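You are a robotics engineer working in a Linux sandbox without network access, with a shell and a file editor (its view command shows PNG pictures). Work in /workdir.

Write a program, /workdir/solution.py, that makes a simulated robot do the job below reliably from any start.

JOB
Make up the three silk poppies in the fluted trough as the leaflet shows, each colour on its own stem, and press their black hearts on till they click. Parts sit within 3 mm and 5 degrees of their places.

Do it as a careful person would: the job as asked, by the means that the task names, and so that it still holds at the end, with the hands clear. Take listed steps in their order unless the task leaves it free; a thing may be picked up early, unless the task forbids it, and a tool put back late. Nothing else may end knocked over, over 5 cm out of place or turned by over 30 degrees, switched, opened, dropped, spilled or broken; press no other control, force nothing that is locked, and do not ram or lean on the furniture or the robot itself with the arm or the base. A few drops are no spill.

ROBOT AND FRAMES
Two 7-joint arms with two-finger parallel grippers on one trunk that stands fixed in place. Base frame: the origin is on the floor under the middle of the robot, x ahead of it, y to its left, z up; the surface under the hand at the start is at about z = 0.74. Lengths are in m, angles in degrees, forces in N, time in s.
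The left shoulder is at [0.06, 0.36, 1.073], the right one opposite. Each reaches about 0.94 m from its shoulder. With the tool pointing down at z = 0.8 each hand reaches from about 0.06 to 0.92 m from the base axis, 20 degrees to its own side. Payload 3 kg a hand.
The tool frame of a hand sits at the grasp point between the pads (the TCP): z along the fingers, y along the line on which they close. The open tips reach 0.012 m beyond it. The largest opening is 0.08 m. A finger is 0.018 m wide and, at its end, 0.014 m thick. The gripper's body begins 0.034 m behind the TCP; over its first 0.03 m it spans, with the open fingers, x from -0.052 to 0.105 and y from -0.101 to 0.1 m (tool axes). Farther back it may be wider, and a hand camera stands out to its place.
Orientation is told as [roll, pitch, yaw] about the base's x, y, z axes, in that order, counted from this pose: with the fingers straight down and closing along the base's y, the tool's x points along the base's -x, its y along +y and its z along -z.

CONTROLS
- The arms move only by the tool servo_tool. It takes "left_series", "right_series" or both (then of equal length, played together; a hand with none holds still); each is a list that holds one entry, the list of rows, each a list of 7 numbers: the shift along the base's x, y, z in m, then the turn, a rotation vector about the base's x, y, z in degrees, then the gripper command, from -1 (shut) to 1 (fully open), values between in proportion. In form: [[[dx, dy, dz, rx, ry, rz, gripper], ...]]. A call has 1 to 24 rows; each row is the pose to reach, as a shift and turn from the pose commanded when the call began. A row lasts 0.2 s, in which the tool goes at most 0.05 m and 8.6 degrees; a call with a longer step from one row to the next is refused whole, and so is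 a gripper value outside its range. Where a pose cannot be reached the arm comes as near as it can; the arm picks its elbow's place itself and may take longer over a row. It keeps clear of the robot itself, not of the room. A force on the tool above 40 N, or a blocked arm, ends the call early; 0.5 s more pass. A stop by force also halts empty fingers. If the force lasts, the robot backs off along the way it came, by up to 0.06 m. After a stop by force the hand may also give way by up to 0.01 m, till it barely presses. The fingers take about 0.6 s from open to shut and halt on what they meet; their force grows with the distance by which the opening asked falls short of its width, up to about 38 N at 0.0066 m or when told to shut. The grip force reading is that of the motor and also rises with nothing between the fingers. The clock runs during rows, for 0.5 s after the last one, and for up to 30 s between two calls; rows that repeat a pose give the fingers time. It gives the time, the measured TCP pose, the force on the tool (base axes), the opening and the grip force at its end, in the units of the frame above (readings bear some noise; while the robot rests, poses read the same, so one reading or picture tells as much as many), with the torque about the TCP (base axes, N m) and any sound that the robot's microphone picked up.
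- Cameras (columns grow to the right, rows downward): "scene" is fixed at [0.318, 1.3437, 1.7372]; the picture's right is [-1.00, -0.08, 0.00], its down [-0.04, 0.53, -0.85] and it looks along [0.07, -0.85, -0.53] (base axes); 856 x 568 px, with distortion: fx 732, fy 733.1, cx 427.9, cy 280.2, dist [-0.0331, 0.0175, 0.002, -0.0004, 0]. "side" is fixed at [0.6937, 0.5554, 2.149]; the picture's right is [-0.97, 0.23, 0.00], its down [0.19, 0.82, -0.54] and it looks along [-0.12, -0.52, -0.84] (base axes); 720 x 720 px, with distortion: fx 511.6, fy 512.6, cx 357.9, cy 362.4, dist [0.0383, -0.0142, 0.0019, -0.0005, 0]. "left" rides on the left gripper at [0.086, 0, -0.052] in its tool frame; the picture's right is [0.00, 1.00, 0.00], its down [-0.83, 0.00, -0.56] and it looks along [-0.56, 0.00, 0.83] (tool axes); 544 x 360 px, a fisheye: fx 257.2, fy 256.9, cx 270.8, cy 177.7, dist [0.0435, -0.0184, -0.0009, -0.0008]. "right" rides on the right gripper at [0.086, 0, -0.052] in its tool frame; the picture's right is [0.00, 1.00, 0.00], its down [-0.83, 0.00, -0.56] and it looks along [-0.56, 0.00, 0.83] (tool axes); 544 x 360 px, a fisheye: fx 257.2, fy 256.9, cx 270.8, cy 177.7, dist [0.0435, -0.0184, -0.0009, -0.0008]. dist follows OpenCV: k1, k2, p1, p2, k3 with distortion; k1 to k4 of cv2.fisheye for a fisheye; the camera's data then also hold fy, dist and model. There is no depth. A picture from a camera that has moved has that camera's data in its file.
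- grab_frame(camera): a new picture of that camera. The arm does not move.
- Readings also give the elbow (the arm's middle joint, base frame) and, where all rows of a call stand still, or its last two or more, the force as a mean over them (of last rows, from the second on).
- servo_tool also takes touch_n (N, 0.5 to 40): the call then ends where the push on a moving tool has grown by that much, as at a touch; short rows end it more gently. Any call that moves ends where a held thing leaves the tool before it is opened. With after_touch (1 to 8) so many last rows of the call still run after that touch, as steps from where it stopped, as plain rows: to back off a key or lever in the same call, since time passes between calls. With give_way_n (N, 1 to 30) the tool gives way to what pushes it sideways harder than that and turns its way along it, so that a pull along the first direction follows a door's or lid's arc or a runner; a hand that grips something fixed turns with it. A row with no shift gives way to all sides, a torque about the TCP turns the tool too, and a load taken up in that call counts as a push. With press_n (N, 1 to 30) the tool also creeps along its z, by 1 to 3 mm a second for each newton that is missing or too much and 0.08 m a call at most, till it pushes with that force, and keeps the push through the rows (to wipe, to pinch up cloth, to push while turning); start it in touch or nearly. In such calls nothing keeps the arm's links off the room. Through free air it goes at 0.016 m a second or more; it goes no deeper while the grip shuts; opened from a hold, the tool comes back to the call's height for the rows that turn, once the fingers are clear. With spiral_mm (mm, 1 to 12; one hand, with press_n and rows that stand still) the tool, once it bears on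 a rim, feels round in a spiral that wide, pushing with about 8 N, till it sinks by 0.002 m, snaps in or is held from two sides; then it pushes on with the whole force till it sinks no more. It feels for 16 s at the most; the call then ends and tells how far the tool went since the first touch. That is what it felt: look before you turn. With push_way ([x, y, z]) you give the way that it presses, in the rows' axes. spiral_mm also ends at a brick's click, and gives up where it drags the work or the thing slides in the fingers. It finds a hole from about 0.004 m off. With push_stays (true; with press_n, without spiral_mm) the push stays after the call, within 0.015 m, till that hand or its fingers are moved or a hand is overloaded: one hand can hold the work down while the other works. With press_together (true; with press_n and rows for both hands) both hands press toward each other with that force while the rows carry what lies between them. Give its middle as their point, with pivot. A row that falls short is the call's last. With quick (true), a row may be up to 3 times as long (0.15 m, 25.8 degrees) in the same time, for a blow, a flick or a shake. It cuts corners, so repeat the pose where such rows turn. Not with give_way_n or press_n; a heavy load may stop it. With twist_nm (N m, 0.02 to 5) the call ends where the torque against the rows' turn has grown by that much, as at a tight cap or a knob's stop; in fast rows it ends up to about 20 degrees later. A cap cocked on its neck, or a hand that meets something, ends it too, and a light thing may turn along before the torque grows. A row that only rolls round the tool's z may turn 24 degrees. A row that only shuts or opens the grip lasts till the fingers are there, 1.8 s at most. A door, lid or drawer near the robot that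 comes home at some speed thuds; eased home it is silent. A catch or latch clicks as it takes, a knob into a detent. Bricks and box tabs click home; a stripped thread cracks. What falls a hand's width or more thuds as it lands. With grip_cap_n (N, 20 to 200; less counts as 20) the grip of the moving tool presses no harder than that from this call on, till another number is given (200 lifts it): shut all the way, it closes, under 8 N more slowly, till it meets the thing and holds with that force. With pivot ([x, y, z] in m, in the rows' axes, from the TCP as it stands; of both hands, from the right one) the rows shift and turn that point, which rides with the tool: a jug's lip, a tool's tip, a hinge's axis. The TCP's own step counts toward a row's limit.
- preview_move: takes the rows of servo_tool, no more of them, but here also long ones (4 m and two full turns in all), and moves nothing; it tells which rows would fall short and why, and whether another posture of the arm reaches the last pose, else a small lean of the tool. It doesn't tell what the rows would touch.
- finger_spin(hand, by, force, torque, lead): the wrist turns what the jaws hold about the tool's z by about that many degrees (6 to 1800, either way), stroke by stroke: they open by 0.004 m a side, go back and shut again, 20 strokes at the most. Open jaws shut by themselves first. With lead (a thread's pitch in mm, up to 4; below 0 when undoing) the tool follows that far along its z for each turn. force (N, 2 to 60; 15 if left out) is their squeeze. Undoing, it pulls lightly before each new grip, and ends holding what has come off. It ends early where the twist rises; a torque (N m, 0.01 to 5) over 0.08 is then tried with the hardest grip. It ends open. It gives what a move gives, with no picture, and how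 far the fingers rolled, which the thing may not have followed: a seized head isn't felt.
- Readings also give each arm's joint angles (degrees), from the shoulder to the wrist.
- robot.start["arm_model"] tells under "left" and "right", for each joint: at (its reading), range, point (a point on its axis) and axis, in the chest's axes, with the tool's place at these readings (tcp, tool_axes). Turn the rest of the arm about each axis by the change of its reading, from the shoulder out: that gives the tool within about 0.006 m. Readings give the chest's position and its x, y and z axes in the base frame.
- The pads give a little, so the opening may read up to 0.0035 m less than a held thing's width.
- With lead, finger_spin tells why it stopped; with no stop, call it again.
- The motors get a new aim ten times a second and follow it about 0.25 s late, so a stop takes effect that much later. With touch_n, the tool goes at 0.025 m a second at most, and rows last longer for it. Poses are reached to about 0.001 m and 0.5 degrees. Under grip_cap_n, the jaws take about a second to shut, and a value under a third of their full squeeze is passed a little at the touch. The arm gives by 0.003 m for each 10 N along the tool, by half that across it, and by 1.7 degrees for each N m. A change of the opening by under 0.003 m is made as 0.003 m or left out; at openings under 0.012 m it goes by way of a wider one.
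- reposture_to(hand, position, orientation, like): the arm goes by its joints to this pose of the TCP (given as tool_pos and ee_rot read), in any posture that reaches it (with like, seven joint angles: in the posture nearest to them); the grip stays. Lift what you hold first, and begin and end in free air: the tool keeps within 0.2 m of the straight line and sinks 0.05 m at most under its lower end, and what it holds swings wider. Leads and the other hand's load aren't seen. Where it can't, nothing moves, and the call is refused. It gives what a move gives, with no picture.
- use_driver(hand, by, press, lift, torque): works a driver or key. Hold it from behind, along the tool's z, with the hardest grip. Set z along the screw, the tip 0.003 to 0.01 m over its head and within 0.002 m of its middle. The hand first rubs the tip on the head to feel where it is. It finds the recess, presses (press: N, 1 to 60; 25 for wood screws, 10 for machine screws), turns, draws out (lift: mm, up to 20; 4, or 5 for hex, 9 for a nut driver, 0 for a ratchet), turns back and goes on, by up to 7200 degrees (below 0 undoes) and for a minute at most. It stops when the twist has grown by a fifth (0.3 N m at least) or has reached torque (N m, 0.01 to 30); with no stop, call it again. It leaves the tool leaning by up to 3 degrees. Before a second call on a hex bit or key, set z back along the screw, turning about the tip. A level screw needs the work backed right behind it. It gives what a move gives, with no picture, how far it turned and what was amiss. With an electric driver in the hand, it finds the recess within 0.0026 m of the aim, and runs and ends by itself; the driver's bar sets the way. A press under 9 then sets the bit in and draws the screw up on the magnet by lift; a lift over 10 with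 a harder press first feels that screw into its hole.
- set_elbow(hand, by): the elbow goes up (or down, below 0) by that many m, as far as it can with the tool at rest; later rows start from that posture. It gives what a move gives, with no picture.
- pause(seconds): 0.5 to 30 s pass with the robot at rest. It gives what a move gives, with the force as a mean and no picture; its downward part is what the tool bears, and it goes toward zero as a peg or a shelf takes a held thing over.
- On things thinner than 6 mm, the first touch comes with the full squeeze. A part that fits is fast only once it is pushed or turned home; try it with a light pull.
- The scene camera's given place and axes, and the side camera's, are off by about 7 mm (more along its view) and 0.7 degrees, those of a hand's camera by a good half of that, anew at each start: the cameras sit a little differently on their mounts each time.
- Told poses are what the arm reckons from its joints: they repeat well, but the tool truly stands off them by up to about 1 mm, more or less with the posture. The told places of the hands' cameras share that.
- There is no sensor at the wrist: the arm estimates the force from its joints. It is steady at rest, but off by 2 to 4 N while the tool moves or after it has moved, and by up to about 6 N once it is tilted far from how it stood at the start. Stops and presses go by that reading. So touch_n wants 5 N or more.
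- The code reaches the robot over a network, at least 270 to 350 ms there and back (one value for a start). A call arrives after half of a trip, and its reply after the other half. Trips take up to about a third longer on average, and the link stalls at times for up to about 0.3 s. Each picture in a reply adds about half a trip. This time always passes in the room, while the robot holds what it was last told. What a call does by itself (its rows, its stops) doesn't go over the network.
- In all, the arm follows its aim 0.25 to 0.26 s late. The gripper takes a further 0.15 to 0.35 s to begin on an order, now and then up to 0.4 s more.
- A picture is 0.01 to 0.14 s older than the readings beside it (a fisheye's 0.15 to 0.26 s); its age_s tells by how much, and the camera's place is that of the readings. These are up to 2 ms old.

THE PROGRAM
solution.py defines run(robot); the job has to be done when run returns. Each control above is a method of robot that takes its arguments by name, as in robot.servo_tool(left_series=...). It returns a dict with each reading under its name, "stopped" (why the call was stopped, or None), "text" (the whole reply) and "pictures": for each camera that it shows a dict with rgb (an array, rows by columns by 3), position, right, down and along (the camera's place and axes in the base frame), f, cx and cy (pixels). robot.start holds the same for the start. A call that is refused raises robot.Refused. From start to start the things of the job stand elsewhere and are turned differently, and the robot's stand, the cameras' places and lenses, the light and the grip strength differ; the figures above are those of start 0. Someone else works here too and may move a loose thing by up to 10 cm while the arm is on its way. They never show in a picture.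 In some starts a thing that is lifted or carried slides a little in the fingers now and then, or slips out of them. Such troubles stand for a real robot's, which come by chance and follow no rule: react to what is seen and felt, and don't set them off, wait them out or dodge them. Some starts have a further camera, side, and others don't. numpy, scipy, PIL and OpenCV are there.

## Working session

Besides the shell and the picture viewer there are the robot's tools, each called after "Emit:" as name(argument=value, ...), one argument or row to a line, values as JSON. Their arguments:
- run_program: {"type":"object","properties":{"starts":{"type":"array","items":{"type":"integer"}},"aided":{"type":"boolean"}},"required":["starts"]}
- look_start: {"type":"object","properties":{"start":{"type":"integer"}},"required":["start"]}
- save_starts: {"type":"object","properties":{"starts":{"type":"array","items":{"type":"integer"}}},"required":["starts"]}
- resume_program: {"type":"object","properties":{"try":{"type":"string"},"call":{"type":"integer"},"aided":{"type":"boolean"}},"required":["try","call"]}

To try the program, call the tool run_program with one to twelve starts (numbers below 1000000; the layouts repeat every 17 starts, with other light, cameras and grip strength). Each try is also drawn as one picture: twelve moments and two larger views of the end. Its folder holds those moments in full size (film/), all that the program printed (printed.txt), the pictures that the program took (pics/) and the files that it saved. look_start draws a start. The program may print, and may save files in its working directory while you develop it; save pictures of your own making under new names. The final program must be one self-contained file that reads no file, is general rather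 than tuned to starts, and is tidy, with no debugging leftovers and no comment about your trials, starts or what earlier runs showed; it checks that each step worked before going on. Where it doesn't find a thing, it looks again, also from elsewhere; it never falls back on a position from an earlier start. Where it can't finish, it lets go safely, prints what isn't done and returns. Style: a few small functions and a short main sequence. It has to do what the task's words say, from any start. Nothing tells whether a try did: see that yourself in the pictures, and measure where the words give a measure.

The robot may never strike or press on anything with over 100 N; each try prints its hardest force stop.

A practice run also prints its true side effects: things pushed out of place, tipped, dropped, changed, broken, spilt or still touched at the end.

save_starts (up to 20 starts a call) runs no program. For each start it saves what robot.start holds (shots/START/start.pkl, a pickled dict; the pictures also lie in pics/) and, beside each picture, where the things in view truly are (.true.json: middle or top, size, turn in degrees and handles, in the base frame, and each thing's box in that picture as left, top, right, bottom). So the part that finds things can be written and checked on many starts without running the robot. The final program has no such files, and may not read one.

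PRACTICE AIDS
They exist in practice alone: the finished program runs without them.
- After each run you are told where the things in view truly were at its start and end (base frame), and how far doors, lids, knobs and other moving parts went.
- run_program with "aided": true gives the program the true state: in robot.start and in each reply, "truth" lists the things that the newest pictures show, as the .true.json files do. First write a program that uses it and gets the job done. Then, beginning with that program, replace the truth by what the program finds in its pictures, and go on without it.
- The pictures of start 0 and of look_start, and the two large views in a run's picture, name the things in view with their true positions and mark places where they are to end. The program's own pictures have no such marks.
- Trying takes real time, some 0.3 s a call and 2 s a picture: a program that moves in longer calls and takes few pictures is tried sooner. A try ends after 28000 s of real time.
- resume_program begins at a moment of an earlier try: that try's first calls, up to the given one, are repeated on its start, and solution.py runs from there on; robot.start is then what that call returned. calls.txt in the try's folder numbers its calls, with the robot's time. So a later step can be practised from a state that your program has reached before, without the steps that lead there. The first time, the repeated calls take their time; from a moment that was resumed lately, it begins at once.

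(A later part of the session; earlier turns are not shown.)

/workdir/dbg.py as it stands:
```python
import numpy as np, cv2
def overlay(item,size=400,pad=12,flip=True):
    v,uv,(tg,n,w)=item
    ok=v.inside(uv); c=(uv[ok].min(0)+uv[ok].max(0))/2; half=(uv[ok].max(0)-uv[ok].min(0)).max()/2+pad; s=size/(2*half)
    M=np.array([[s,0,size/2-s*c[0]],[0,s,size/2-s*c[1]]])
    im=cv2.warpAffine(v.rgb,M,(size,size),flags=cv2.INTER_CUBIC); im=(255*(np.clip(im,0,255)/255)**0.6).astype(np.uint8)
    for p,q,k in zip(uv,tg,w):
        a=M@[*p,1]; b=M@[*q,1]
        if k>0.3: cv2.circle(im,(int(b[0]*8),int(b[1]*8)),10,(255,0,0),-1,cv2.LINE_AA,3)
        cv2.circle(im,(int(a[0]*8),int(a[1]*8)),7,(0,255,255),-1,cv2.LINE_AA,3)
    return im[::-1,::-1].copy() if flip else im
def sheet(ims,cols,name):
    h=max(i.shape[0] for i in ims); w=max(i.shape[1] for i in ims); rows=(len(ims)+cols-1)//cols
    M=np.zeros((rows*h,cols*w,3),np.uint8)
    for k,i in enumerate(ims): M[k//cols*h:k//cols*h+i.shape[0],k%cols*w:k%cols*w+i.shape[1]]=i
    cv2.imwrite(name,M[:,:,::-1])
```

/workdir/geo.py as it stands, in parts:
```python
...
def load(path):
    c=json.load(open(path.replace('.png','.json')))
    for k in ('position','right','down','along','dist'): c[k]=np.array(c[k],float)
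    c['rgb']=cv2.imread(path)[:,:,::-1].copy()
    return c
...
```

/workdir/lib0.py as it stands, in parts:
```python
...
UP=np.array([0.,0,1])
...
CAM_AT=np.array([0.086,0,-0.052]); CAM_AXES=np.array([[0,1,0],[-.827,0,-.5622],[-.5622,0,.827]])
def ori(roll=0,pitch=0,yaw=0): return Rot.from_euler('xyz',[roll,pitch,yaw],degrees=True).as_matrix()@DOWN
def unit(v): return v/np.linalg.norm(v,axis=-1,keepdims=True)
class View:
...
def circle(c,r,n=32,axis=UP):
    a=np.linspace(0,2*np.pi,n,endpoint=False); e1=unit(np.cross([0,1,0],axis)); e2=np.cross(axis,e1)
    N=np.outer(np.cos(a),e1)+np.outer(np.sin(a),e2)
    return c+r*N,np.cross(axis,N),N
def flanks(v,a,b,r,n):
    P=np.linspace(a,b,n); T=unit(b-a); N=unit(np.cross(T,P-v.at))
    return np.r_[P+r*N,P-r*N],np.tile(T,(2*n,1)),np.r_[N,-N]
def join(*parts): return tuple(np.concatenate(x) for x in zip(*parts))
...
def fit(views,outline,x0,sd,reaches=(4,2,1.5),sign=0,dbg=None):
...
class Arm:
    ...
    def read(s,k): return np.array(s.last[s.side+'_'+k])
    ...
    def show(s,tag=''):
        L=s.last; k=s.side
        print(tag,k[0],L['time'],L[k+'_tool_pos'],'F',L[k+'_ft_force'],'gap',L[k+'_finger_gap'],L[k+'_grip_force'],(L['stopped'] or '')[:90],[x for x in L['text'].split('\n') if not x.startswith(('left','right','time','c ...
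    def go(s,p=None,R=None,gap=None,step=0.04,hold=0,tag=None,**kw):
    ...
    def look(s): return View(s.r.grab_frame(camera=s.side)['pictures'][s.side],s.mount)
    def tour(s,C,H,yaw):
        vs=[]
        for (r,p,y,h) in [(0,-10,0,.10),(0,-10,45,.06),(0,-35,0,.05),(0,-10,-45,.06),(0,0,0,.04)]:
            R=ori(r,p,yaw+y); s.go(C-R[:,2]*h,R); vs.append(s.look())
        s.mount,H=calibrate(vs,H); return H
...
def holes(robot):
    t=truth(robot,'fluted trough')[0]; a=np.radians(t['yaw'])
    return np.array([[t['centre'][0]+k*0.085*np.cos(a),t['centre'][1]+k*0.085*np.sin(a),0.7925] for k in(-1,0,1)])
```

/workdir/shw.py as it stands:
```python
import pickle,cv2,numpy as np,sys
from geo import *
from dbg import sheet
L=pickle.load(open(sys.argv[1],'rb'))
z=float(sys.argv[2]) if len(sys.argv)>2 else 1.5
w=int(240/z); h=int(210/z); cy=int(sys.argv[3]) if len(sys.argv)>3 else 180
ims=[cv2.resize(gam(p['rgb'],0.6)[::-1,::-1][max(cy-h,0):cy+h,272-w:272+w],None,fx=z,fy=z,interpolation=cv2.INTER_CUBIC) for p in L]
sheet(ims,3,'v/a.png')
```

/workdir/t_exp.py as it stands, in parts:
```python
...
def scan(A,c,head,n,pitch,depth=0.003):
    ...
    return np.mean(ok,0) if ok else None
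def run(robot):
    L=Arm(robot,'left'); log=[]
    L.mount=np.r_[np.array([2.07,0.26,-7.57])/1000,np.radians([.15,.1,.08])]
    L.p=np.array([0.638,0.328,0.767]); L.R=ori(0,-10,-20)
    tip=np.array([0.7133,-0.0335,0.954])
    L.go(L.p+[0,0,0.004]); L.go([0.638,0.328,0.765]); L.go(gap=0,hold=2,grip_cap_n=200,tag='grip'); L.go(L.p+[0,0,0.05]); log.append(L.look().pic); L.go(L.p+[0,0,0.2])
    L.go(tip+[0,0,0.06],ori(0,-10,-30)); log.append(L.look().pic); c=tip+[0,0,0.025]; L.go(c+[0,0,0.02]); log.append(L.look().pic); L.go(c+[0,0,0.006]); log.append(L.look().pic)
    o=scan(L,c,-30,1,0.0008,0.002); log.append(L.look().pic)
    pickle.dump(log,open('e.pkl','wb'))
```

View /workdir/v/a.png

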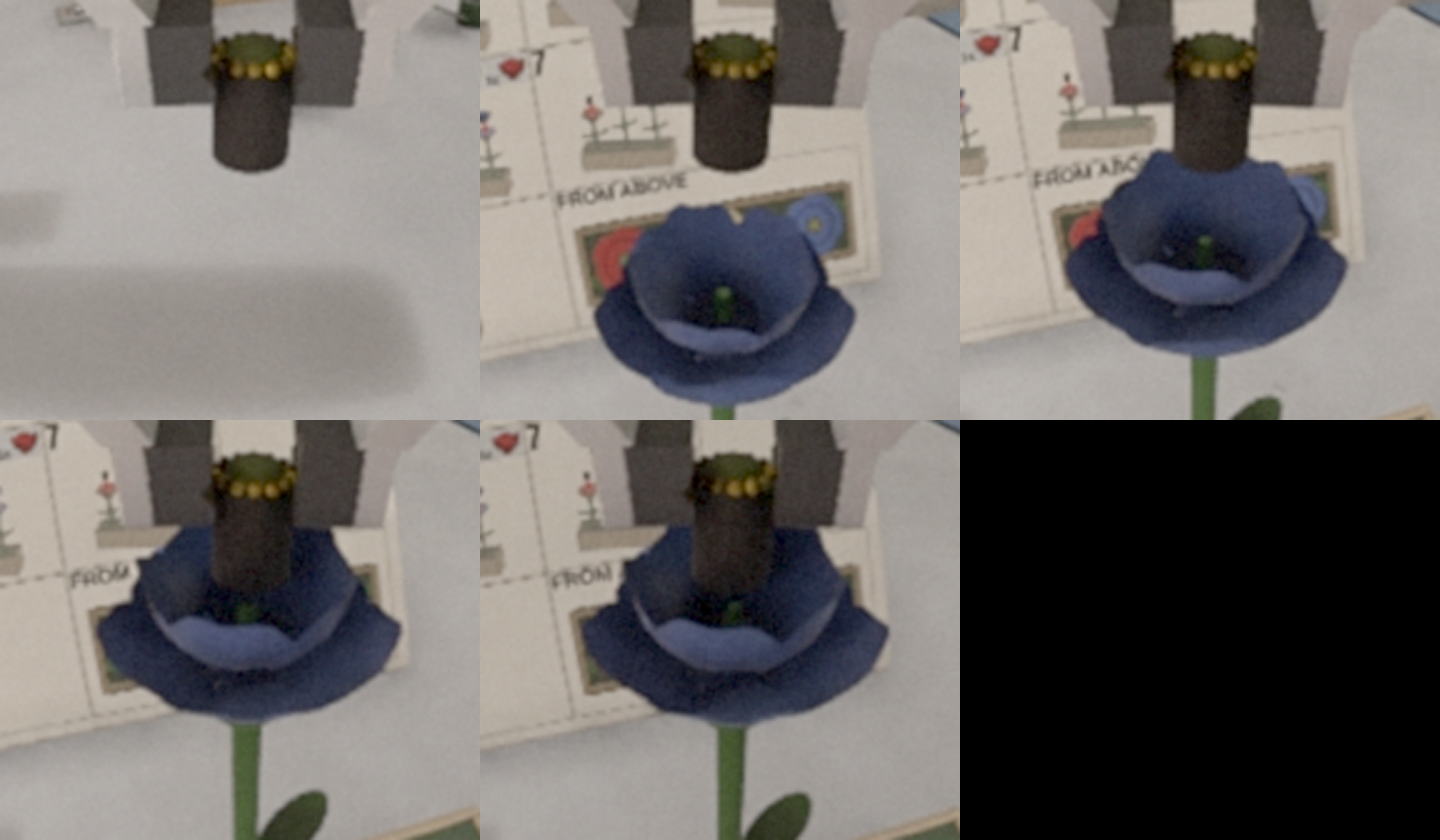

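```bash
cd /workdir && python3 - <<'E'
import pickle,numpy as np
exec(open('lib0.py').read())
from dbg import *
m=np.r_[np.array([2.07,0.26,-7.57])/1000,np.radians([.15,.1,.08])]
L=pickle.load(open('runs/013_start9/e.pkl','rb'))
vs=[View(p,m) for p in L[-2:]]
def half(v,c,r):
    P,T,N=circle(c,r,40); k=(N@unit(v.at-c)>0.1); return P[k],T[k],N[k]
def out(v,x):
    c=np.array([x[0],x[1],0.74+x[2]]); c0=np.array([0.638,0.328,0.74]); P,T,N=circle(c,x[3],40); k=(N@unit(v.at-c0)>0.1)
    return join((P[k],T[k],N[k]),flanks(v,c+UP*0.002,c+UP*0.015,x[3],8))
d=[]
x,q,sd=fit(vs,out,[0.638,0.328,0,0.007],[.003,.003,.002,.001],(6,3,1.5),dbg=d); print(x,q,sd,vs[1].tcp)
L=pickle.load(open('runs/014_start9/e.pkl','rb'))
for p in L[:2]:
    v=View(p,m); 
    def out(v,x):
        c=v.tcp+[x[0],x[1],x[2]]; P,T,N=circle(c,r0,40); k=(N@unit(v.at-v.tcp)>0.1)
        return join((P[k],T[k],N[k]),flanks(v,c+UP*0.002,c+UP*0.012,r0,8))
    r0=x[3]; y,q,sd=fit([v],out,[0,0,-0.025],[.003,.003,.0003],(6,3,1.5),dbg=d); print(y,q,sd,v.tcp)
sheet([overlay(i) for i in d],4,'v/a.png')
E
```

```text
[0.63983836 0.33115836 0.00185163 0.00709301] 0.9852941176470589 [3.58016058e-04 1.33631374e-04 2.98850082e-04 5.00545929e-05] [0.636807   0.32952458 0.76801698]
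[ 0.00269717 -0.00087675 -0.02499153] 0.8529411764705882 [0.00035481 0.0001407  0.0002677 ] [0.63721614 0.32930907 0.815777  ]
[ 0.00261676 -0.00138283 -0.02503686] 0.9117647058823529 [0.00032435 0.00019535 0.000265  ] [ 0.71248097 -0.03301431  1.0147327 ]
```

View /workdir/v/a.png

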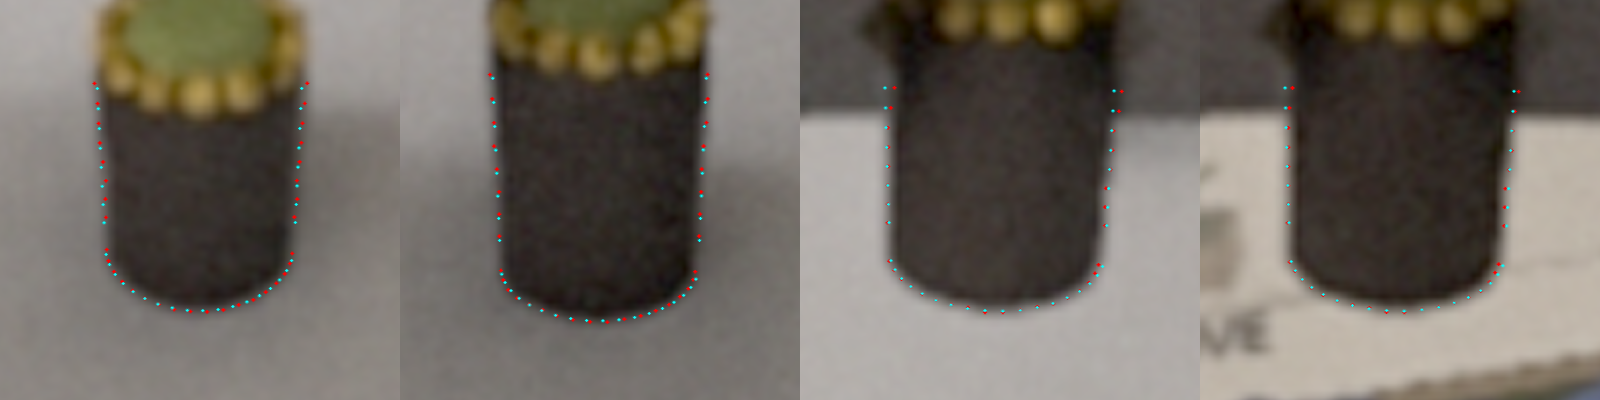

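```bash
cd /workdir && python3 - <<'E'
import pickle,numpy as np
exec(open('lib0.py').read())
for s in range(0,17,2):
    st=pickle.load(open(f'shots/{s+ (1 if s==8 else 0)}/start.pkl','rb'))
    for k in ('left','right'):
        p=st['pictures'][k]; R=ori(*st[k+'_ee_rot']); 
        print(s,k,st[k+'_ee_rot'],st[k+'_tool_pos'],np.round(R.T@(np.array(p['position'])-st[k+'_tool_pos'])*1000,2),np.round(R.T@np.array(p['along']),4),np.round(R.T@np.array(p['right']),4),p['f'],p['cx'],p['cy'])
print(p.keys(),p['position'],p['right'])
E
```

```text
0 left [0.0, 0.0, 0.0] [0.4936, 0.3059, 1.0054] [ 86.3   0.1 -52. ] [-5.624e-01  2.000e-04  8.269e-01] [0.0017 1.     0.001 ] 257.2 270.8 177.7
0 right [0.0, 0.0, 0.0] [0.5513, -0.2557, 1.0463] [ 87.2   0.8 -51.9] [-5.619e-01  4.000e-04  8.272e-01] [1.6e-03 1.0e+00 6.0e-04] 257.2 270.8 177.7
2 left [0.0, 0.0, -0.1] [0.6498, 0.2387, 1.0311] [ 86.3    0.25 -52.2 ] [-5.622e-01 -7.000e-04  8.270e-01] [-1.e-03  1.e+00  2.e-04] 257.2 270.8 177.7
2 right [0.0, 0.0, 0.0] [0.5152, -0.1335, 1.096] [ 87.2  -0.3 -52. ] [-0.5627 -0.0014  0.8266] [-2.e-03  1.e+00  3.e-04] 257.2 270.8 177.7
4 left [0.0, 0.0, 0.0] [0.4672, 0.2356, 1.0923] [ 86.8  -0.2 -52.1] [-5.630e-01  8.000e-04  8.264e-01] [ 6.e-04  1.e+00 -5.e-04] 257.2 270.8 177.7
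4 right [0.0, 0.0, 0.0] [0.6408, -0.2784, 0.9988] [ 85.6   0.7 -52.1] [-5.631e-01  7.000e-04  8.264e-01] [ 6.e-04  1.e+00 -5.e-04] 257.2 270.8 177.7
6 left [0.0, 0.0, 0.0] [0.649, 0.2453, 1.0742] [ 86.2   0.  -51.7] [-5.619e-01  2.000e-04  8.272e-01] [4.e-04 1.e+00 0.e+00] 257.2 270.8 177.7
6 right [0.0, 0.0, 0.0] [0.5275, -0.2293, 1.056] [ 86.2  -1.  -52. ] [-5.609e-01  8.000e-04  8.278e-01] [ 7.e-04  1.e+00 -6.e-04] 257.2 270.8 177.7
8 left [0.0, 0.0, 0.0] [0.4994, 0.2369, 1.0838] [ 86.2   0.  -52.2] [-5.618e-01  4.000e-04  8.273e-01] [ 2.e-04  1.e+00 -4.e-04] 257.2 270.8 177.7
8 right [-0.1, -0.1, 0.0] [0.5453, -0.1623, 1.054] [ 87.31   0.41 -52.05] [-5.614e-01  2.000e-04  8.277e-01] [-5.e-04  1.e+00 -6.e-04] 257.2 270.8 177.7
10 left [0.0, 0.0, -0.1] [0.4546, 0.2536, 1.0305] [ 86.3   -0.25 -52.5 ] [-5.622e-01 -5.000e-04  8.270e-01] [-2.e-04  1.e+00  5.e-04] 257.2 270.8 177.7
10 right [0.0, 0.0, 0.1] [0.6415, -0.2223, 1.0431] [ 85.7   -0.15 -51.9 ] [-0.5616 -0.0017  0.8274] [-7.0e-04  1.0e+00  1.5e-03] 257.2 270.8 177.7
12 left [0.0, 0.0, 0.0] [0.5844, 0.3015, 1.0176] [ 86.2   0.2 -51.6] [-0.5626  0.0014  0.8267] [ 1.6e-03  1.0e+00 -5.0e-04] 257.2 270.8 177.7
12 right [0.0, 0.0, 0.0] [0.5265, -0.2179, 1.061] [ 87.5  -0.3 -51.5] [-0.5628  0.0018  0.8266] [ 2.7e-03  1.0e+00 -3.0e-04] 257.2 270.8 177.7
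14 left [0.0, 0.1, 0.0] [0.4898, 0.2695, 1.0778] [ 86.39   0.   -52.35] [-0.5629  0.      0.8264] [-9.e-04  1.e+00 -7.e-04] 257.2 270.8 177.7
14 right [0.0, 0.0, 0.0] [0.5685, -0.1796, 1.0394] [ 87.3  -0.3 -51.7] [-5.635e-01 -6.000e-04  8.262e-01] [-5.e-04  1.e+00  4.e-04] 257.2 270.8 177.7
16 left [0.0, -0.1, 0.0] [0.533, 0.2233, 1.0477] [ 86.21   0.   -52.25] [-0.5623 -0.0011  0.827 ] [-1.1e-03  1.0e+00  7.0e-04] 257.2 270.8 177.7
16 right [0.0, -0.1, -0.1] [0.6258, -0.2192, 1.1] [ 85.41   0.35 -52.35] [-5.619e-01 -7.000e-04  8.273e-01] [-3.e-04  1.e+00  6.e-04] 257.2 270.8 177.7
dict_keys(['position', 'right', 'down', 'along', 'f', 'cx', 'cy', 'fy', 'dist', 'model', 'age_s', 'rgb']) [ 0.5403 -0.2187  1.1522] [ 2.e-03  1.e+00 -6.e-04]
```

```bash
cd /workdir && python3 - <<'E'
s=open('t_exp.py').read()
s=s[:s.index('def run')]+'''def run(robot):
    L=Arm(robot,'left'); log=[]
    L.mount=np.r_[np.array([2.07,0.26,-7.57])/1000,np.radians([.15,.1,.08])]
    tip=np.array([0.7133,-0.0335,0.954]); c=tip+[0,0,0.025]; f=np.array([np.cos(np.radians(-30)),np.sin(np.radians(-30)),0]); s=np.cross(UP,f)
    L.p=c+0.0008*(f+s)+[0,0,0.006]; L.R=ori(0,-10,-30)
    c=c+[-0.0018,0.0009,0]
    o=scan(L,c,-30,2,0.0007,0.002); log.append(L.look().pic)
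    if o is None: o=0
    L.go(c+o+[0,0,0.006]); L.go(c+o+[0,0,0.001],step=0.002)
    for k in range(9):
        L.go(L.p-[0,0,0.001],hold=2,tag='z %.4f'%(L.p[2]-0.001))
        if L.read('ft_force')[2]>12: break
    log.append(L.look().pic)
    pickle.dump(log,open('e.pkl','wb'))
'''
open('t_exp.py','w').write(s)
E
cat lib0.py t_exp.py > solution.py
```

```text
(no output)
```

Emit:
resume_program(
  try="014_start9",
  call=547,
  aided=true,
)

```text
start 9: the program ran to its end; ended at 946 s after 63 calls; force stops 0; side effects: poppy inner2 is still touched; poppy heart2 is still touched; picture: runs/015_start9/film.png
truly, at the start (base frame, m): fluted trough middle [0.713, -0.034, 0.767], turned -102.0 degrees; short stem middle [0.86, 0.198, 0.812], turned -90.0 degrees; leaf pair middle [0.791, 0.153, 0.748], turned -77.0 degrees; flower calyx middle [0.603, 0.04, 0.744], turned -98.0 degrees; wide petal ring middle [0.785, -0.326, 0.748], turned -73.0 degrees; small petal cup middle [0.595, -0.417, 0.751], turned -95.0 degrees; long stem middle [0.86, 0.299, 0.842], turned -90.0 degrees; leaf pair middle [0.748, 0.253, 0.748], turned -49.0 degrees; flower calyx middle [0.744, 0.139, 0.744], turned -63.0 degrees; wide petal ring middle [0.855, -0.457, 0.748], turned -43.0 degrees; small petal cup middle [0.599, -0.208, 0.751], turned -39.0 degrees; medium stem middle [0.86, 0.247, 0.827], turned -90.0 degrees; leaf pair middle [0.671, 0.389, 0.748], turned 2.0 degrees; flower calyx middle [0.671, 0.213, 0.744], turned -27.0 degrees; wide petal ring middle [0.773, -0.217, 0.748], turned -15.0 degrees; small petal cup middle [0.589, -0.337, 0.751], turned -32.0 degrees
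truly, at the end (base frame, m): fluted trough middle [0.713, -0.034, 0.767], turned -102.0 degrees; short stem middle [0.86, 0.198, 0.812], turned -90.0 degrees; leaf pair middle [0.791, 0.153, 0.748], turned -77.0 degrees; flower calyx middle [0.603, 0.04, 0.744], turned -98.0 degrees; wide petal ring middle [0.785, -0.326, 0.748], turned -73.0 degrees; small petal cup middle [0.595, -0.417, 0.751], turned -95.0 degrees; long stem middle [0.713, -0.036, 0.856], turned -53.0 degrees; leaf pair middle [0.748, 0.253, 0.748], turned -49.0 degrees; flower calyx middle [0.744, 0.139, 0.744], turned -63.0 degrees; wide petal ring middle [0.855, -0.457, 0.748], turned -43.0 degrees; small petal cup middle [0.599, -0.208, 0.751], turned -39.0 degrees; medium stem middle [0.86, 0.247, 0.827], turned -90.0 degrees; leaf pair middle [0.714, -0.036, 0.854], turned 31.0 degrees; flower calyx middle [0.714, -0.038, 0.932], turned -44.0 degrees; wide petal ring middle [0.713, -0.038, 0.944], turned 0.0 degrees; small petal cup middle [0.712, -0.037, 0.952], turned -16.0 degrees
 -1.4 |   1.1  0.7  1.0  0.9  0.6 0.0136
 -0.7 |   0.8  0.9  0.4  0.6  0.9 0.0136
  0.0 |   0.8  0.5  0.5  0.6  1.0 0.0136
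  0.7 |   0.8  0.8  1.0  0.8  0.7 0.0136
  1.4 |   0.8  0.4  0.4  1.0  0.5 0.0136
z 0.9790 l 933.2 [0.7107, -0.0313, 0.9795] F [0.6, 0.9, -2.0] gap 0.0136 0.0  []
z 0.9780 l 934.7 [0.7106, -0.0315, 0.9785] F [0.5, 0.6, -2.4] gap 0.0136 0.1  []
z 0.9770 l 936.1 [0.7108, -0.0313, 0.9774] F [0.9, 0.5, -1.9] gap 0.0136 0.0  []
z 0.9760 l 937.6 [0.7107, -0.0315, 0.9763] F [0.8, 0.0, -2.0] gap 0.0136 0.0  []
z 0.9750 l 939.1 [0.7106, -0.0319, 0.9759] F [1.2, -0.2, -1.6] gap 0.0139 1.7  []
z 0.9740 l 940.4 [0.7105, -0.0317, 0.9753] F [1.2, 0.1, 0.4] gap 0.0136 32.9 stopped in row 3 (left hand): the held thing left the tool; the commanded pose is now the  ['stopped in row 3 (left hand): the held thing left the tool; the commanded pose is now the measured one']
z 0.9743 l 941.9 [0.7103, -0.0316, 0.9752] F [1.2, 0.2, 0.8] gap 0.0136 32.7  []
z 0.9733 l 943.4 [0.7102, -0.0316, 0.975] F [1.1, 0.2, 2.9] gap 0.0136 33.0  []
z 0.9723 l 944.9 [0.7101, -0.0318, 0.9746] F [1.0, 0.3, 4.1] gap 0.0136 33.0  []
```

```bash
cd /workdir && python3 - <<'E'
s=open('t_exp.py').read()
s=s.replace("L.R=ori(0,-10,-30)\n","L.R=ori(0,-10,-30); L.g=-1\n")
open('t_exp.py','w').write(s)
E
cat lib0.py t_exp.py > solution.py
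```

```text
(no output)
```

Emit:
resume_program(
  try="014_start9",
  call=547,
  aided=true,
)

```text
start 9: the program ran to its end; ended at 946 s after 63 calls; force stops 0; side effects: poppy inner2 is still touched; poppy heart2 is still touched; picture: runs/016_start9/film.png
truly, at the start (base frame, m): fluted trough middle [0.713, -0.034, 0.767], turned -102.0 degrees; short stem middle [0.86, 0.198, 0.812], turned -90.0 degrees; leaf pair middle [0.791, 0.153, 0.748], turned -77.0 degrees; flower calyx middle [0.603, 0.04, 0.744], turned -98.0 degrees; wide petal ring middle [0.785, -0.326, 0.748], turned -73.0 degrees; small petal cup middle [0.595, -0.417, 0.751], turned -95.0 degrees; long stem middle [0.86, 0.299, 0.842], turned -90.0 degrees; leaf pair middle [0.748, 0.253, 0.748], turned -49.0 degrees; flower calyx middle [0.744, 0.139, 0.744], turned -63.0 degrees; wide petal ring middle [0.855, -0.457, 0.748], turned -43.0 degrees; small petal cup middle [0.599, -0.208, 0.751], turned -39.0 degrees; medium stem middle [0.86, 0.247, 0.827], turned -90.0 degrees; leaf pair middle [0.671, 0.389, 0.748], turned 2.0 degrees; flower calyx middle [0.671, 0.213, 0.744], turned -27.0 degrees; wide petal ring middle [0.773, -0.217, 0.748], turned -15.0 degrees; small petal cup middle [0.589, -0.337, 0.751], turned -32.0 degrees
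truly, at the end (base frame, m): fluted trough middle [0.713, -0.034, 0.767], turned -102.0 degrees; short stem middle [0.86, 0.198, 0.812], turned -90.0 degrees; leaf pair middle [0.791, 0.153, 0.748], turned -77.0 degrees; flower calyx middle [0.603, 0.04, 0.744], turned -98.0 degrees; wide petal ring middle [0.785, -0.326, 0.748], turned -73.0 degrees; small petal cup middle [0.595, -0.417, 0.751], turned -95.0 degrees; long stem middle [0.713, -0.034, 0.856], turned -109.0 degrees; leaf pair middle [0.748, 0.253, 0.748], turned -49.0 degrees; flower calyx middle [0.744, 0.139, 0.744], turned -63.0 degrees; wide petal ring middle [0.855, -0.457, 0.748], turned -43.0 degrees; small petal cup middle [0.599, -0.208, 0.751], turned -39.0 degrees; medium stem middle [0.86, 0.247, 0.827], turned -90.0 degrees; leaf pair middle [0.714, -0.034, 0.854], turned -76.0 degrees; flower calyx middle [0.714, -0.034, 0.932], turned -56.0 degrees; wide petal ring middle [0.713, -0.034, 0.944], turned 4.0 degrees; small petal cup middle [0.713, -0.034, 0.952], turned -6.0 degrees
 -1.4 |   2.5  2.7  2.7  2.6  2.7 0.0136
 -0.7 |   2.4  2.5  0.6  1.1  2.4 0.0136
  0.0 |   2.4  0.7  0.3  0.6  1.0 0.0136
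  0.7 |   2.5  1.3  0.7  0.6  0.5 0.0136
  1.4 |   1.0  1.1  0.9  0.7  1.0 0.0136
z 0.9790 l 933.3 [0.7115, -0.0318, 0.9799] F [1.0, 0.4, -1.7] gap 0.0136 32.7  []
z 0.9780 l 934.8 [0.7115, -0.0317, 0.9787] F [0.8, 0.1, -2.1] gap 0.0136 32.8  []
z 0.9770 l 936.3 [0.7114, -0.0317, 0.9778] F [1.1, 0.3, -2.0] gap 0.0136 32.2  []
z 0.9760 l 937.8 [0.7114, -0.0316, 0.9769] F [0.5, 0.0, -2.5] gap 0.0136 33.4  []
z 0.9750 l 939.3 [0.7113, -0.0317, 0.9758] F [0.3, 0.0, -2.1] gap 0.0136 33.0  []
z 0.9740 l 940.7 [0.7112, -0.0317, 0.9755] F [0.3, 0.1, -0.6] gap 0.0136 33.5  []
z 0.9730 l 942.2 [0.7114, -0.0319, 0.9749] F [0.2, 0.2, 1.1] gap 0.0136 32.5  []
z 0.9720 l 943.7 [0.7114, -0.0319, 0.9748] F [0.2, 0.2, 1.6] gap 0.0136 32.5  []
z 0.9710 l 945.2 [0.7113, -0.0321, 0.9746] F [0.2, 0.2, 2.9] gap 0.0136 33.2  []
```

```bash
cd /workdir && tail -8 runs/016_start9/calls.txt; python3 - <<'E'
s=open('t_exp.py').read()
s=s[:s.index('def run')]+'''def run(robot):
    L=Arm(robot,'left'); log=[]; L.g=-1
    L.mount=np.r_[np.array([2.07,0.26,-7.57])/1000,np.radians([.15,.1,.08])]
    L.show('start'); log.append(L.look().pic)
    L.go(gap=0.024,hold=2,tag='open'); log.append(L.look().pic)
    p=L.p.copy(); L.go(p+[0,0,0.03]); log.append(L.look().pic)
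    L.go([0.7133,-0.0335,L.p[2]],ori(0,0,-30)); L.go(gap=0,hold=2); log.append(L.look().pic)
    L.go([0.7133,-0.0335,0.992]); log.append(L.look().pic)
    for k in range(16):
        L.go(L.p-[0,0,0.002],hold=2,tag='z %.4f'%(L.p[2]-0.002))
        if k%3==2: log.append(L.look().pic)
        if L.read('ft_force')[2]>28 or L.last['stopped']: break
    print(L.last['text']); print(L.last.keys())
    L.go(L.p+[0,0,0.04]); log.append(L.look().pic)
    pickle.dump(log,open('e.pkl','wb'))
'''
open('t_exp.py','w').write(s)
E
cat lib0.py t_exp.py > solution.py
```

```text
603 936.3 s servo_tool
604 937.8 s servo_tool
605 939.3 s servo_tool
606 940.7 s servo_tool
607 942.2 s servo_tool
608 943.7 s servo_tool
609 945.2 s servo_tool
610 945.5 s grab_frame
```

Emit:
resume_program(
  try="016_start9",
  call=604,
  aided=true,
)

```text
start 9: the program ran to its end; ended at 978 s after 33 calls; force stops 0; side effects: none; picture: runs/017_start9/film.png
truly, at the start (base frame, m): fluted trough middle [0.713, -0.034, 0.767], turned -102.0 degrees; short stem middle [0.86, 0.198, 0.812], turned -90.0 degrees; leaf pair middle [0.791, 0.153, 0.748], turned -77.0 degrees; flower calyx middle [0.603, 0.04, 0.744], turned -98.0 degrees; wide petal ring middle [0.785, -0.326, 0.748], turned -73.0 degrees; small petal cup middle [0.595, -0.417, 0.751], turned -95.0 degrees; long stem middle [0.86, 0.299, 0.842], turned -90.0 degrees; leaf pair middle [0.748, 0.253, 0.748], turned -49.0 degrees; flower calyx middle [0.744, 0.139, 0.744], turned -63.0 degrees; wide petal ring middle [0.855, -0.457, 0.748], turned -43.0 degrees; small petal cup middle [0.599, -0.208, 0.751], turned -39.0 degrees; medium stem middle [0.86, 0.247, 0.827], turned -90.0 degrees; leaf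 pair middle [0.671, 0.389, 0.748], turned 2.0 degrees; flower calyx middle [0.671, 0.213, 0.744], turned -27.0 degrees; wide petal ring middle [0.773, -0.217, 0.748], turned -15.0 degrees; small petal cup middle [0.589, -0.337, 0.751], turned -32.0 degrees
truly, at the end (base frame, m): fluted trough middle [0.713, -0.034, 0.767], turned -102.0 degrees; short stem middle [0.86, 0.198, 0.812], turned -90.0 degrees; leaf pair middle [0.791, 0.153, 0.748], turned -77.0 degrees; flower calyx middle [0.603, 0.04, 0.744], turned -98.0 degrees; wide petal ring middle [0.785, -0.326, 0.748], turned -73.0 degrees; small petal cup middle [0.595, -0.417, 0.751], turned -95.0 degrees; long stem middle [0.713, -0.034, 0.856], turned -109.0 degrees; leaf pair middle [0.748, 0.253, 0.748], turned -49.0 degrees; flower calyx middle [0.744, 0.139, 0.744], turned -63.0 degrees; wide petal ring middle [0.855, -0.457, 0.748], turned -43.0 degrees; small petal cup middle [0.599, -0.208, 0.751], turned -39.0 degrees; medium stem middle [0.86, 0.247, 0.827], turned -90.0 degrees; leaf pair middle [0.713, -0.034, 0.854], turned -75.0 degrees; flower calyx middle [0.713, -0.035, 0.932], turned -56.0 degrees; wide petal ring middle [0.713, -0.035, 0.944], turned 4.0 degrees; small petal cup middle [0.713, -0.035, 0.952], turned -6.0 degrees
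26.1  []
z 0.9880 l 952.3 [0.7127, -0.0341, 0.9876] F [0.2, 0.2, -0.9] gap 0.0 25.7  []
z 0.9860 l 953.8 [0.7127, -0.0341, 0.9854] F [1.1, -0.6, -0.5] gap 0.0 25.9  []
z 0.9840 l 955.9 [0.7128, -0.0343, 0.9836] F [2.1, -0.7, -0.5] gap 0.0 26.1  []
z 0.9820 l 957.4 [0.7129, -0.0342, 0.9816] F [1.7, 0.1, -0.4] gap 0.0 25.5  []
z 0.9800 l 958.9 [0.7126, -0.034, 0.9804] F [1.1, 0.5, 1.5] gap 0.0 25.4  []
z 0.9780 l 961.0 [0.7127, -0.0345, 0.9802] F [0.9, 0.6, 5.2] gap 0.0 25.8  []
z 0.9760 l 962.5 [0.713, -0.0341, 0.9802] F [0.6, 0.6, 8.1] gap 0.0 25.3  []
z 0.9740 l 963.9 [0.713, -0.0348, 0.9801] F [0.3, 0.3, 10.2] gap 0.0 25.9  []
z 0.9720 l 966.1 [0.7129, -0.0345, 0.98] F [0.4, 0.6, 12.5] gap 0.0 25.5  []
z 0.9700 l 967.6 [0.7134, -0.0341, 0.979] F [-0.4, 1.3, 14.7] gap 0.0 25.6  ['heard: snap']
z 0.9680 l 969.1 [0.7128, -0.0353, 0.9791] F [-0.4, 1.3, 16.9] gap 0.0 25.6  []
z 0.9660 l 971.1 [0.7132, -0.0355, 0.9791] F [-0.6, 1.6, 20.0] gap 0.0 25.8  []
z 0.9640 l 972.6 [0.7132, -0.0346, 0.979] F [-0.2, 1.7, 23.2] gap 0.0 25.7  []
z 0.9620 l 974.1 [0.7137, -0.0352, 0.979] F [-1.0, 1.4, 27.1] gap 0.0 25.4  []
z 0.9600 l 976.1 [0.7133, -0.0356, 0.9788] F [-1.3, 1.6, 30.5] gap 0.0 25.9  []
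time: 976.1
left_tool_pos: [0.7133, -0.0356, 0.9788]
left_ee_rot: [0.1, -0.8, -30.3]
left_ft_force: [-1.3, 1.6, 30.5]
left_mean force: [-1.26, 1.61, 30.6]
left_moment: [-0.2, -0.42, -0.11]
left_finger_gap: 0.0
left_grip_force: 25.9
left_joint angles: [-4.0, 72.1, 79.0, 59.6, -69.4, 89.2, 23.5]
left_elbow: [0.3703, 0.301, 1.155]
right_tool_pos: [0.5463, -0.3505, 1.0196]
right_ee_rot: [0.0, -2.7, 0.2]
right_ft_force: [0.3, -0.8, 0.3]
right_mean force: [0.19, -0.71, 0.26]
right_moment: [0.04, 0.16, 0.0]
right_finger_gap: 0.0598
right_grip_force: 0.0
right_joint angles: [49.3, -11.7, -47.3, 136.4, -11.5, 49.5, 9.4]
right_elbow: [0.1001, -0.4069, 1.3937]
left joints allow a turn about the tool's z of: [230.0, -90.0]
chest position: [-0.0007, 0.0001, 1.073]
chest axes: [[1.0, 0.0, 0.0008], [0.0, 1.0, 0.0], [-0.0008, 0.0, 1.0]]
dict_keys(['stopped', 'text', 'time', 'left_tool_pos', 'left_ee_rot', 'left_ft_force', 'left_mean force', 'left_moment', 'left_finger_gap', 'left_grip_force', 'left_joint angles', 'left_elbow', 'right_tool_pos', 'right_ee_rot', 'right_ft_force', 'right_mean force', 'right_moment', 'right_finger_gap', 'right_grip_force', 'right_joint angles', 'right_elbow', "left joints allow a turn about the tool's z of", 'chest position', 'chest axes', 'truth', 'pictures'])
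```

```bash
cd /workdir
head -c 900 runs/017_start9/printed.txt; python3 shw.py runs/017_start9/e.pkl 2 150
```

```text
start l 937.8 [0.7116, -0.0315, 0.9769] F [0.3, 0.9, -3.3] gap 0.0136 33.1  []
open l 940.2 [0.7116, -0.0315, 0.9769] F [0.4, 0.8, -3.2] gap 0.0236 0.0  []
z 0.9900 l 950.9 [0.7126, -0.0341, 0.9895] F [-0.3, 0.3, -1.0] gap 0.0 26.1  []
z 0.9880 l 952.3 [0.7127, -0.0341, 0.9876] F [0.2, 0.2, -0.9] gap 0.0 25.7  []
z 0.9860 l 953.8 [0.7127, -0.0341, 0.9854] F [1.1, -0.6, -0.5] gap 0.0 25.9  []
z 0.9840 l 955.9 [0.7128, -0.0343, 0.9836] F [2.1, -0.7, -0.5] gap 0.0 26.1  []
z 0.9820 l 957.4 [0.7129, -0.0342, 0.9816] F [1.7, 0.1, -0.4] gap 0.0 25.5  []
z 0.9800 l 958.9 [0.7126, -0.034, 0.9804] F [1.1, 0.5, 1.5] gap 0.0 25.4  []
z 0.9780 l 961.0 [0.7127, -0.0345, 0.9802] F [0.9, 0.6, 5.2] gap 0.0 25.8  []
z 0.9760 l 962.5 [0.713, -0.0341, 0.9802] F [0.6, 0.6, 8.1] gap 0.0 25.3  []
z 0.9740 l 963.9 [0.713, -0.0348, 0.9801] F [0.3, 0.3, 10.2] gap 0.0 25.9  []
z 0.9720 l 966.1 [0.7129, -0.0345, 0
```

View /workdir/v/a.png

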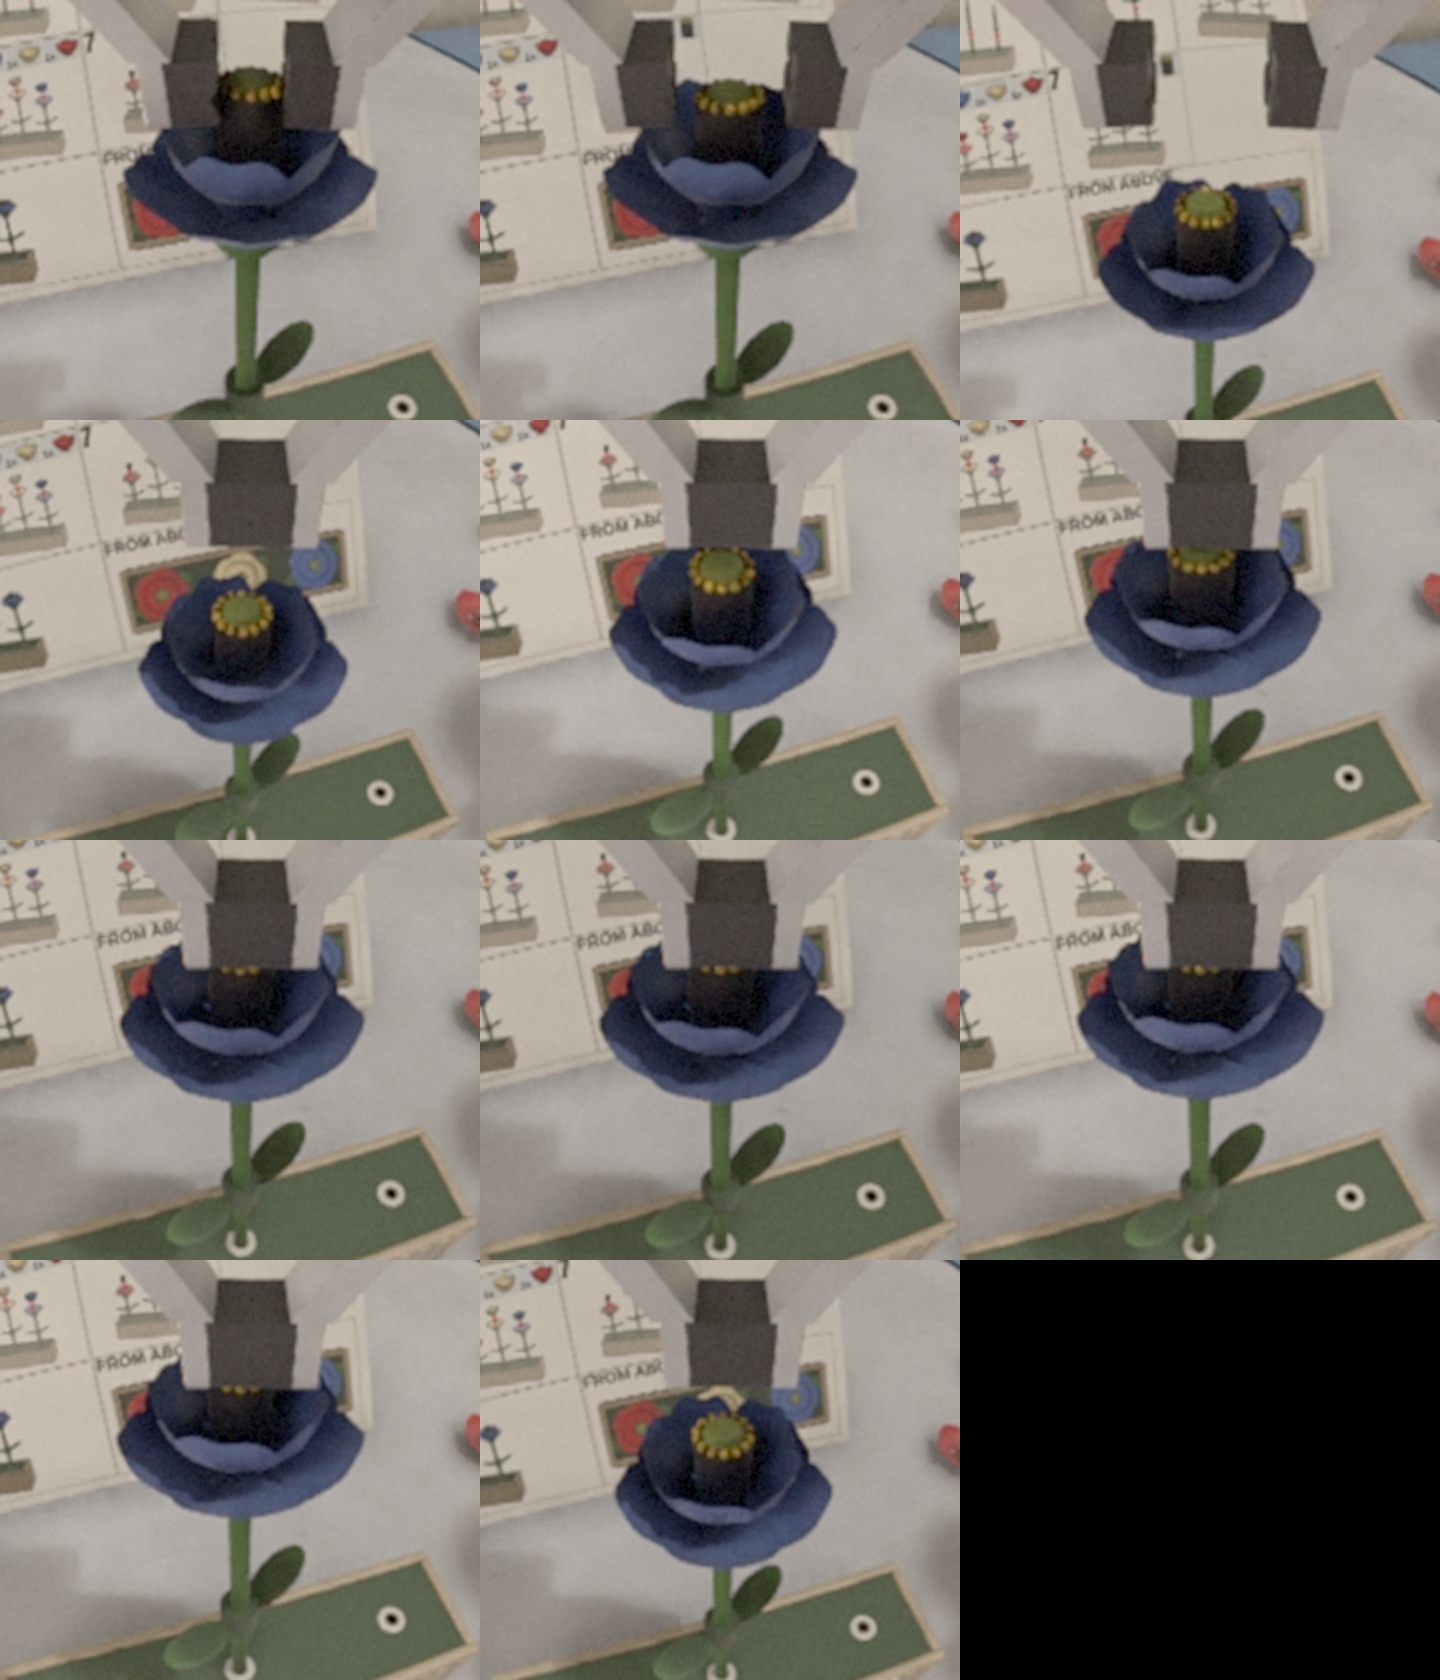

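```bash
cd /workdir
cat > t_exp.py <<'E'
def aim(A,P,head,elev,d):
    R=ori(0,-(56-elev),head); A.go(np.array(P)-R@(CAM_AT+CAM_AXES[2]*d),R); return A.look().pic
def run(robot):
    L=Arm(robot,'left'); R=Arm(robot,'right'); log={}
    H=holes(robot)
    R.go([0.55,-0.35,1.0],ori()); L.go([0.6,0.12,1.0],ori()); log['HL']=L.tour(H[0],H,-25); L.go([0.55,0.35,1.0],ori())
    log['HR']=R.tour(H[2],H,20); R.go([0.6,-0.2,1.0],ori())
    log['mL']=L.mount; log['mR']=R.mount
    for A,name,P,h0 in ((R,'ring',(0.785,-0.326,0.748),0),(R,'cup',(0.589,-0.337,0.751),0),(L,'leaf',(0.671,0.389,0.748),0),(L,'calyx',(0.671,0.213,0.744),-10),(L,'heart',(0.638,0.328,0.75),0)):
        log[name]=[]; A.go([P[0]-0.03,P[1],0.95],ori())
        for head,elev,d in ((0,85,0.13),(40,60,0.11),(-40,60,0.11),(-55,40,0.095),(-55,25,0.085),(-25,22,0.085),(0,22,0.085),(0,40,0.095),(25,22,0.085),(55,25,0.085),(55,40,0.095)):
            log[name].append(aim(A,P,head+h0,elev,d))
        A.go(A.p+[0,0,0.1]); A.go([0.6,np.sign(P[1])*0.35,1.0],ori())
    log['stem']=[]
    for P,head,elev,d in (((0.86,0.299,0.86),0,25,0.16),((0.86,0.299,0.86),-30,25,0.16),((0.86,0.25,0.86),20,25,0.16),((0.86,0.25,0.84),0,15,0.16),((0.86,0.25,0.84),-25,15,0.16),((0.86,0.22,0.82),20,15,0.15)):
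        log['stem'].append(aim(L,P,head,elev,d))
    L.go([0.6,0.35,1.0],ori())
    pickle.dump(log,open('e.pkl','wb'))
    R.go([0.7,-0.35,1.0],tag='a'); R.go([0.95,-0.35,1.0],tag='far'); R.go([0.7,-0.35,1.0],tag='back')
E
cat lib0.py t_exp.py > solution.py
```

```text
(no output)
```

Emit:
run_program(
  starts=[9],
  aided=true,
)

```text
start 9: the program ran to its end; ended at 236 s after 165 calls; force stops 0; side effects: none; picture: runs/018_start9/film.png
truly, at the start (base frame, m): fluted trough middle [0.713, -0.034, 0.767], turned -102.0 degrees; short stem middle [0.86, 0.198, 0.812], turned -90.0 degrees; leaf pair middle [0.791, 0.153, 0.748], turned -77.0 degrees; flower calyx middle [0.603, 0.04, 0.744], turned -98.0 degrees; wide petal ring middle [0.785, -0.326, 0.748], turned -73.0 degrees; small petal cup middle [0.595, -0.417, 0.751], turned -95.0 degrees; long stem middle [0.86, 0.299, 0.842], turned -90.0 degrees; leaf pair middle [0.748, 0.253, 0.748], turned -49.0 degrees; flower calyx middle [0.744, 0.139, 0.744], turned -63.0 degrees; wide petal ring middle [0.855, -0.457, 0.748], turned -43.0 degrees; small petal cup middle [0.599, -0.208, 0.751], turned -39.0 degrees; medium stem middle [0.86, 0.247, 0.827], turned -90.0 degrees; leaf pair middle [0.671, 0.389, 0.748], turned 2.0 degrees; flower calyx middle [0.671, 0.213, 0.744], turned -27.0 degrees; wide petal ring middle [0.773, -0.217, 0.748], turned -15.0 degrees; small petal cup middle [0.589, -0.337, 0.751], turned -32.0 degrees
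truly, at the end (base frame, m): fluted trough middle [0.713, -0.034, 0.767], turned -102.0 degrees; short stem middle [0.86, 0.198, 0.812], turned -90.0 degrees; leaf pair middle [0.791, 0.153, 0.748], turned -77.0 degrees; flower calyx middle [0.603, 0.04, 0.744], turned -98.0 degrees; wide petal ring middle [0.785, -0.326, 0.748], turned -73.0 degrees; small petal cup middle [0.595, -0.417, 0.751], turned -95.0 degrees; long stem middle [0.86, 0.299, 0.842], turned -90.0 degrees; leaf pair middle [0.748, 0.253, 0.748], turned -49.0 degrees; flower calyx middle [0.744, 0.139, 0.744], turned -63.0 degrees; wide petal ring middle [0.855, -0.457, 0.748], turned -43.0 degrees; small petal cup middle [0.599, -0.208, 0.751], turned -39.0 degrees; medium stem middle [0.86, 0.247, 0.827], turned -90.0 degrees; leaf pair middle [0.671, 0.389, 0.748], turned 2.0 degrees; flower calyx middle [0.671, 0.213, 0.744], turned -27.0 degrees; wide petal ring middle [0.773, -0.217, 0.748], turned -15.0 degrees; small petal cup middle [0.589, -0.337, 0.751], turned -32.0 degrees
cal 13 0.18 [ 2.89  0.93 -5.55] [0.04 0.28 0.18] [[0.7317, 0.0506, 0.793], [0.7133, -0.032, 0.793], [0.6952, -0.1156, 0.7925]]
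cal 12 0.15 [ 1.44  3.05 -0.89] [ 0.12 -0.27  0.05] [[0.7309, 0.052, 0.7925], [0.7121, -0.0322, 0.7924], [0.6936, -0.116, 0.7922]]
a r 230.4 [0.6723, -0.3567, 1.0609] F [0.4, 0.4, 0.3] gap 0.08 0.1  []
far r 233.0 [0.8743, -0.3569, 1.0598] F [-0.5, 0.5, 0.3] gap 0.08 0.1  []
back r 235.8 [0.6236, -0.3572, 1.0598] F [0.8, 0.1, -0.6] gap 0.08 0.0  []
```

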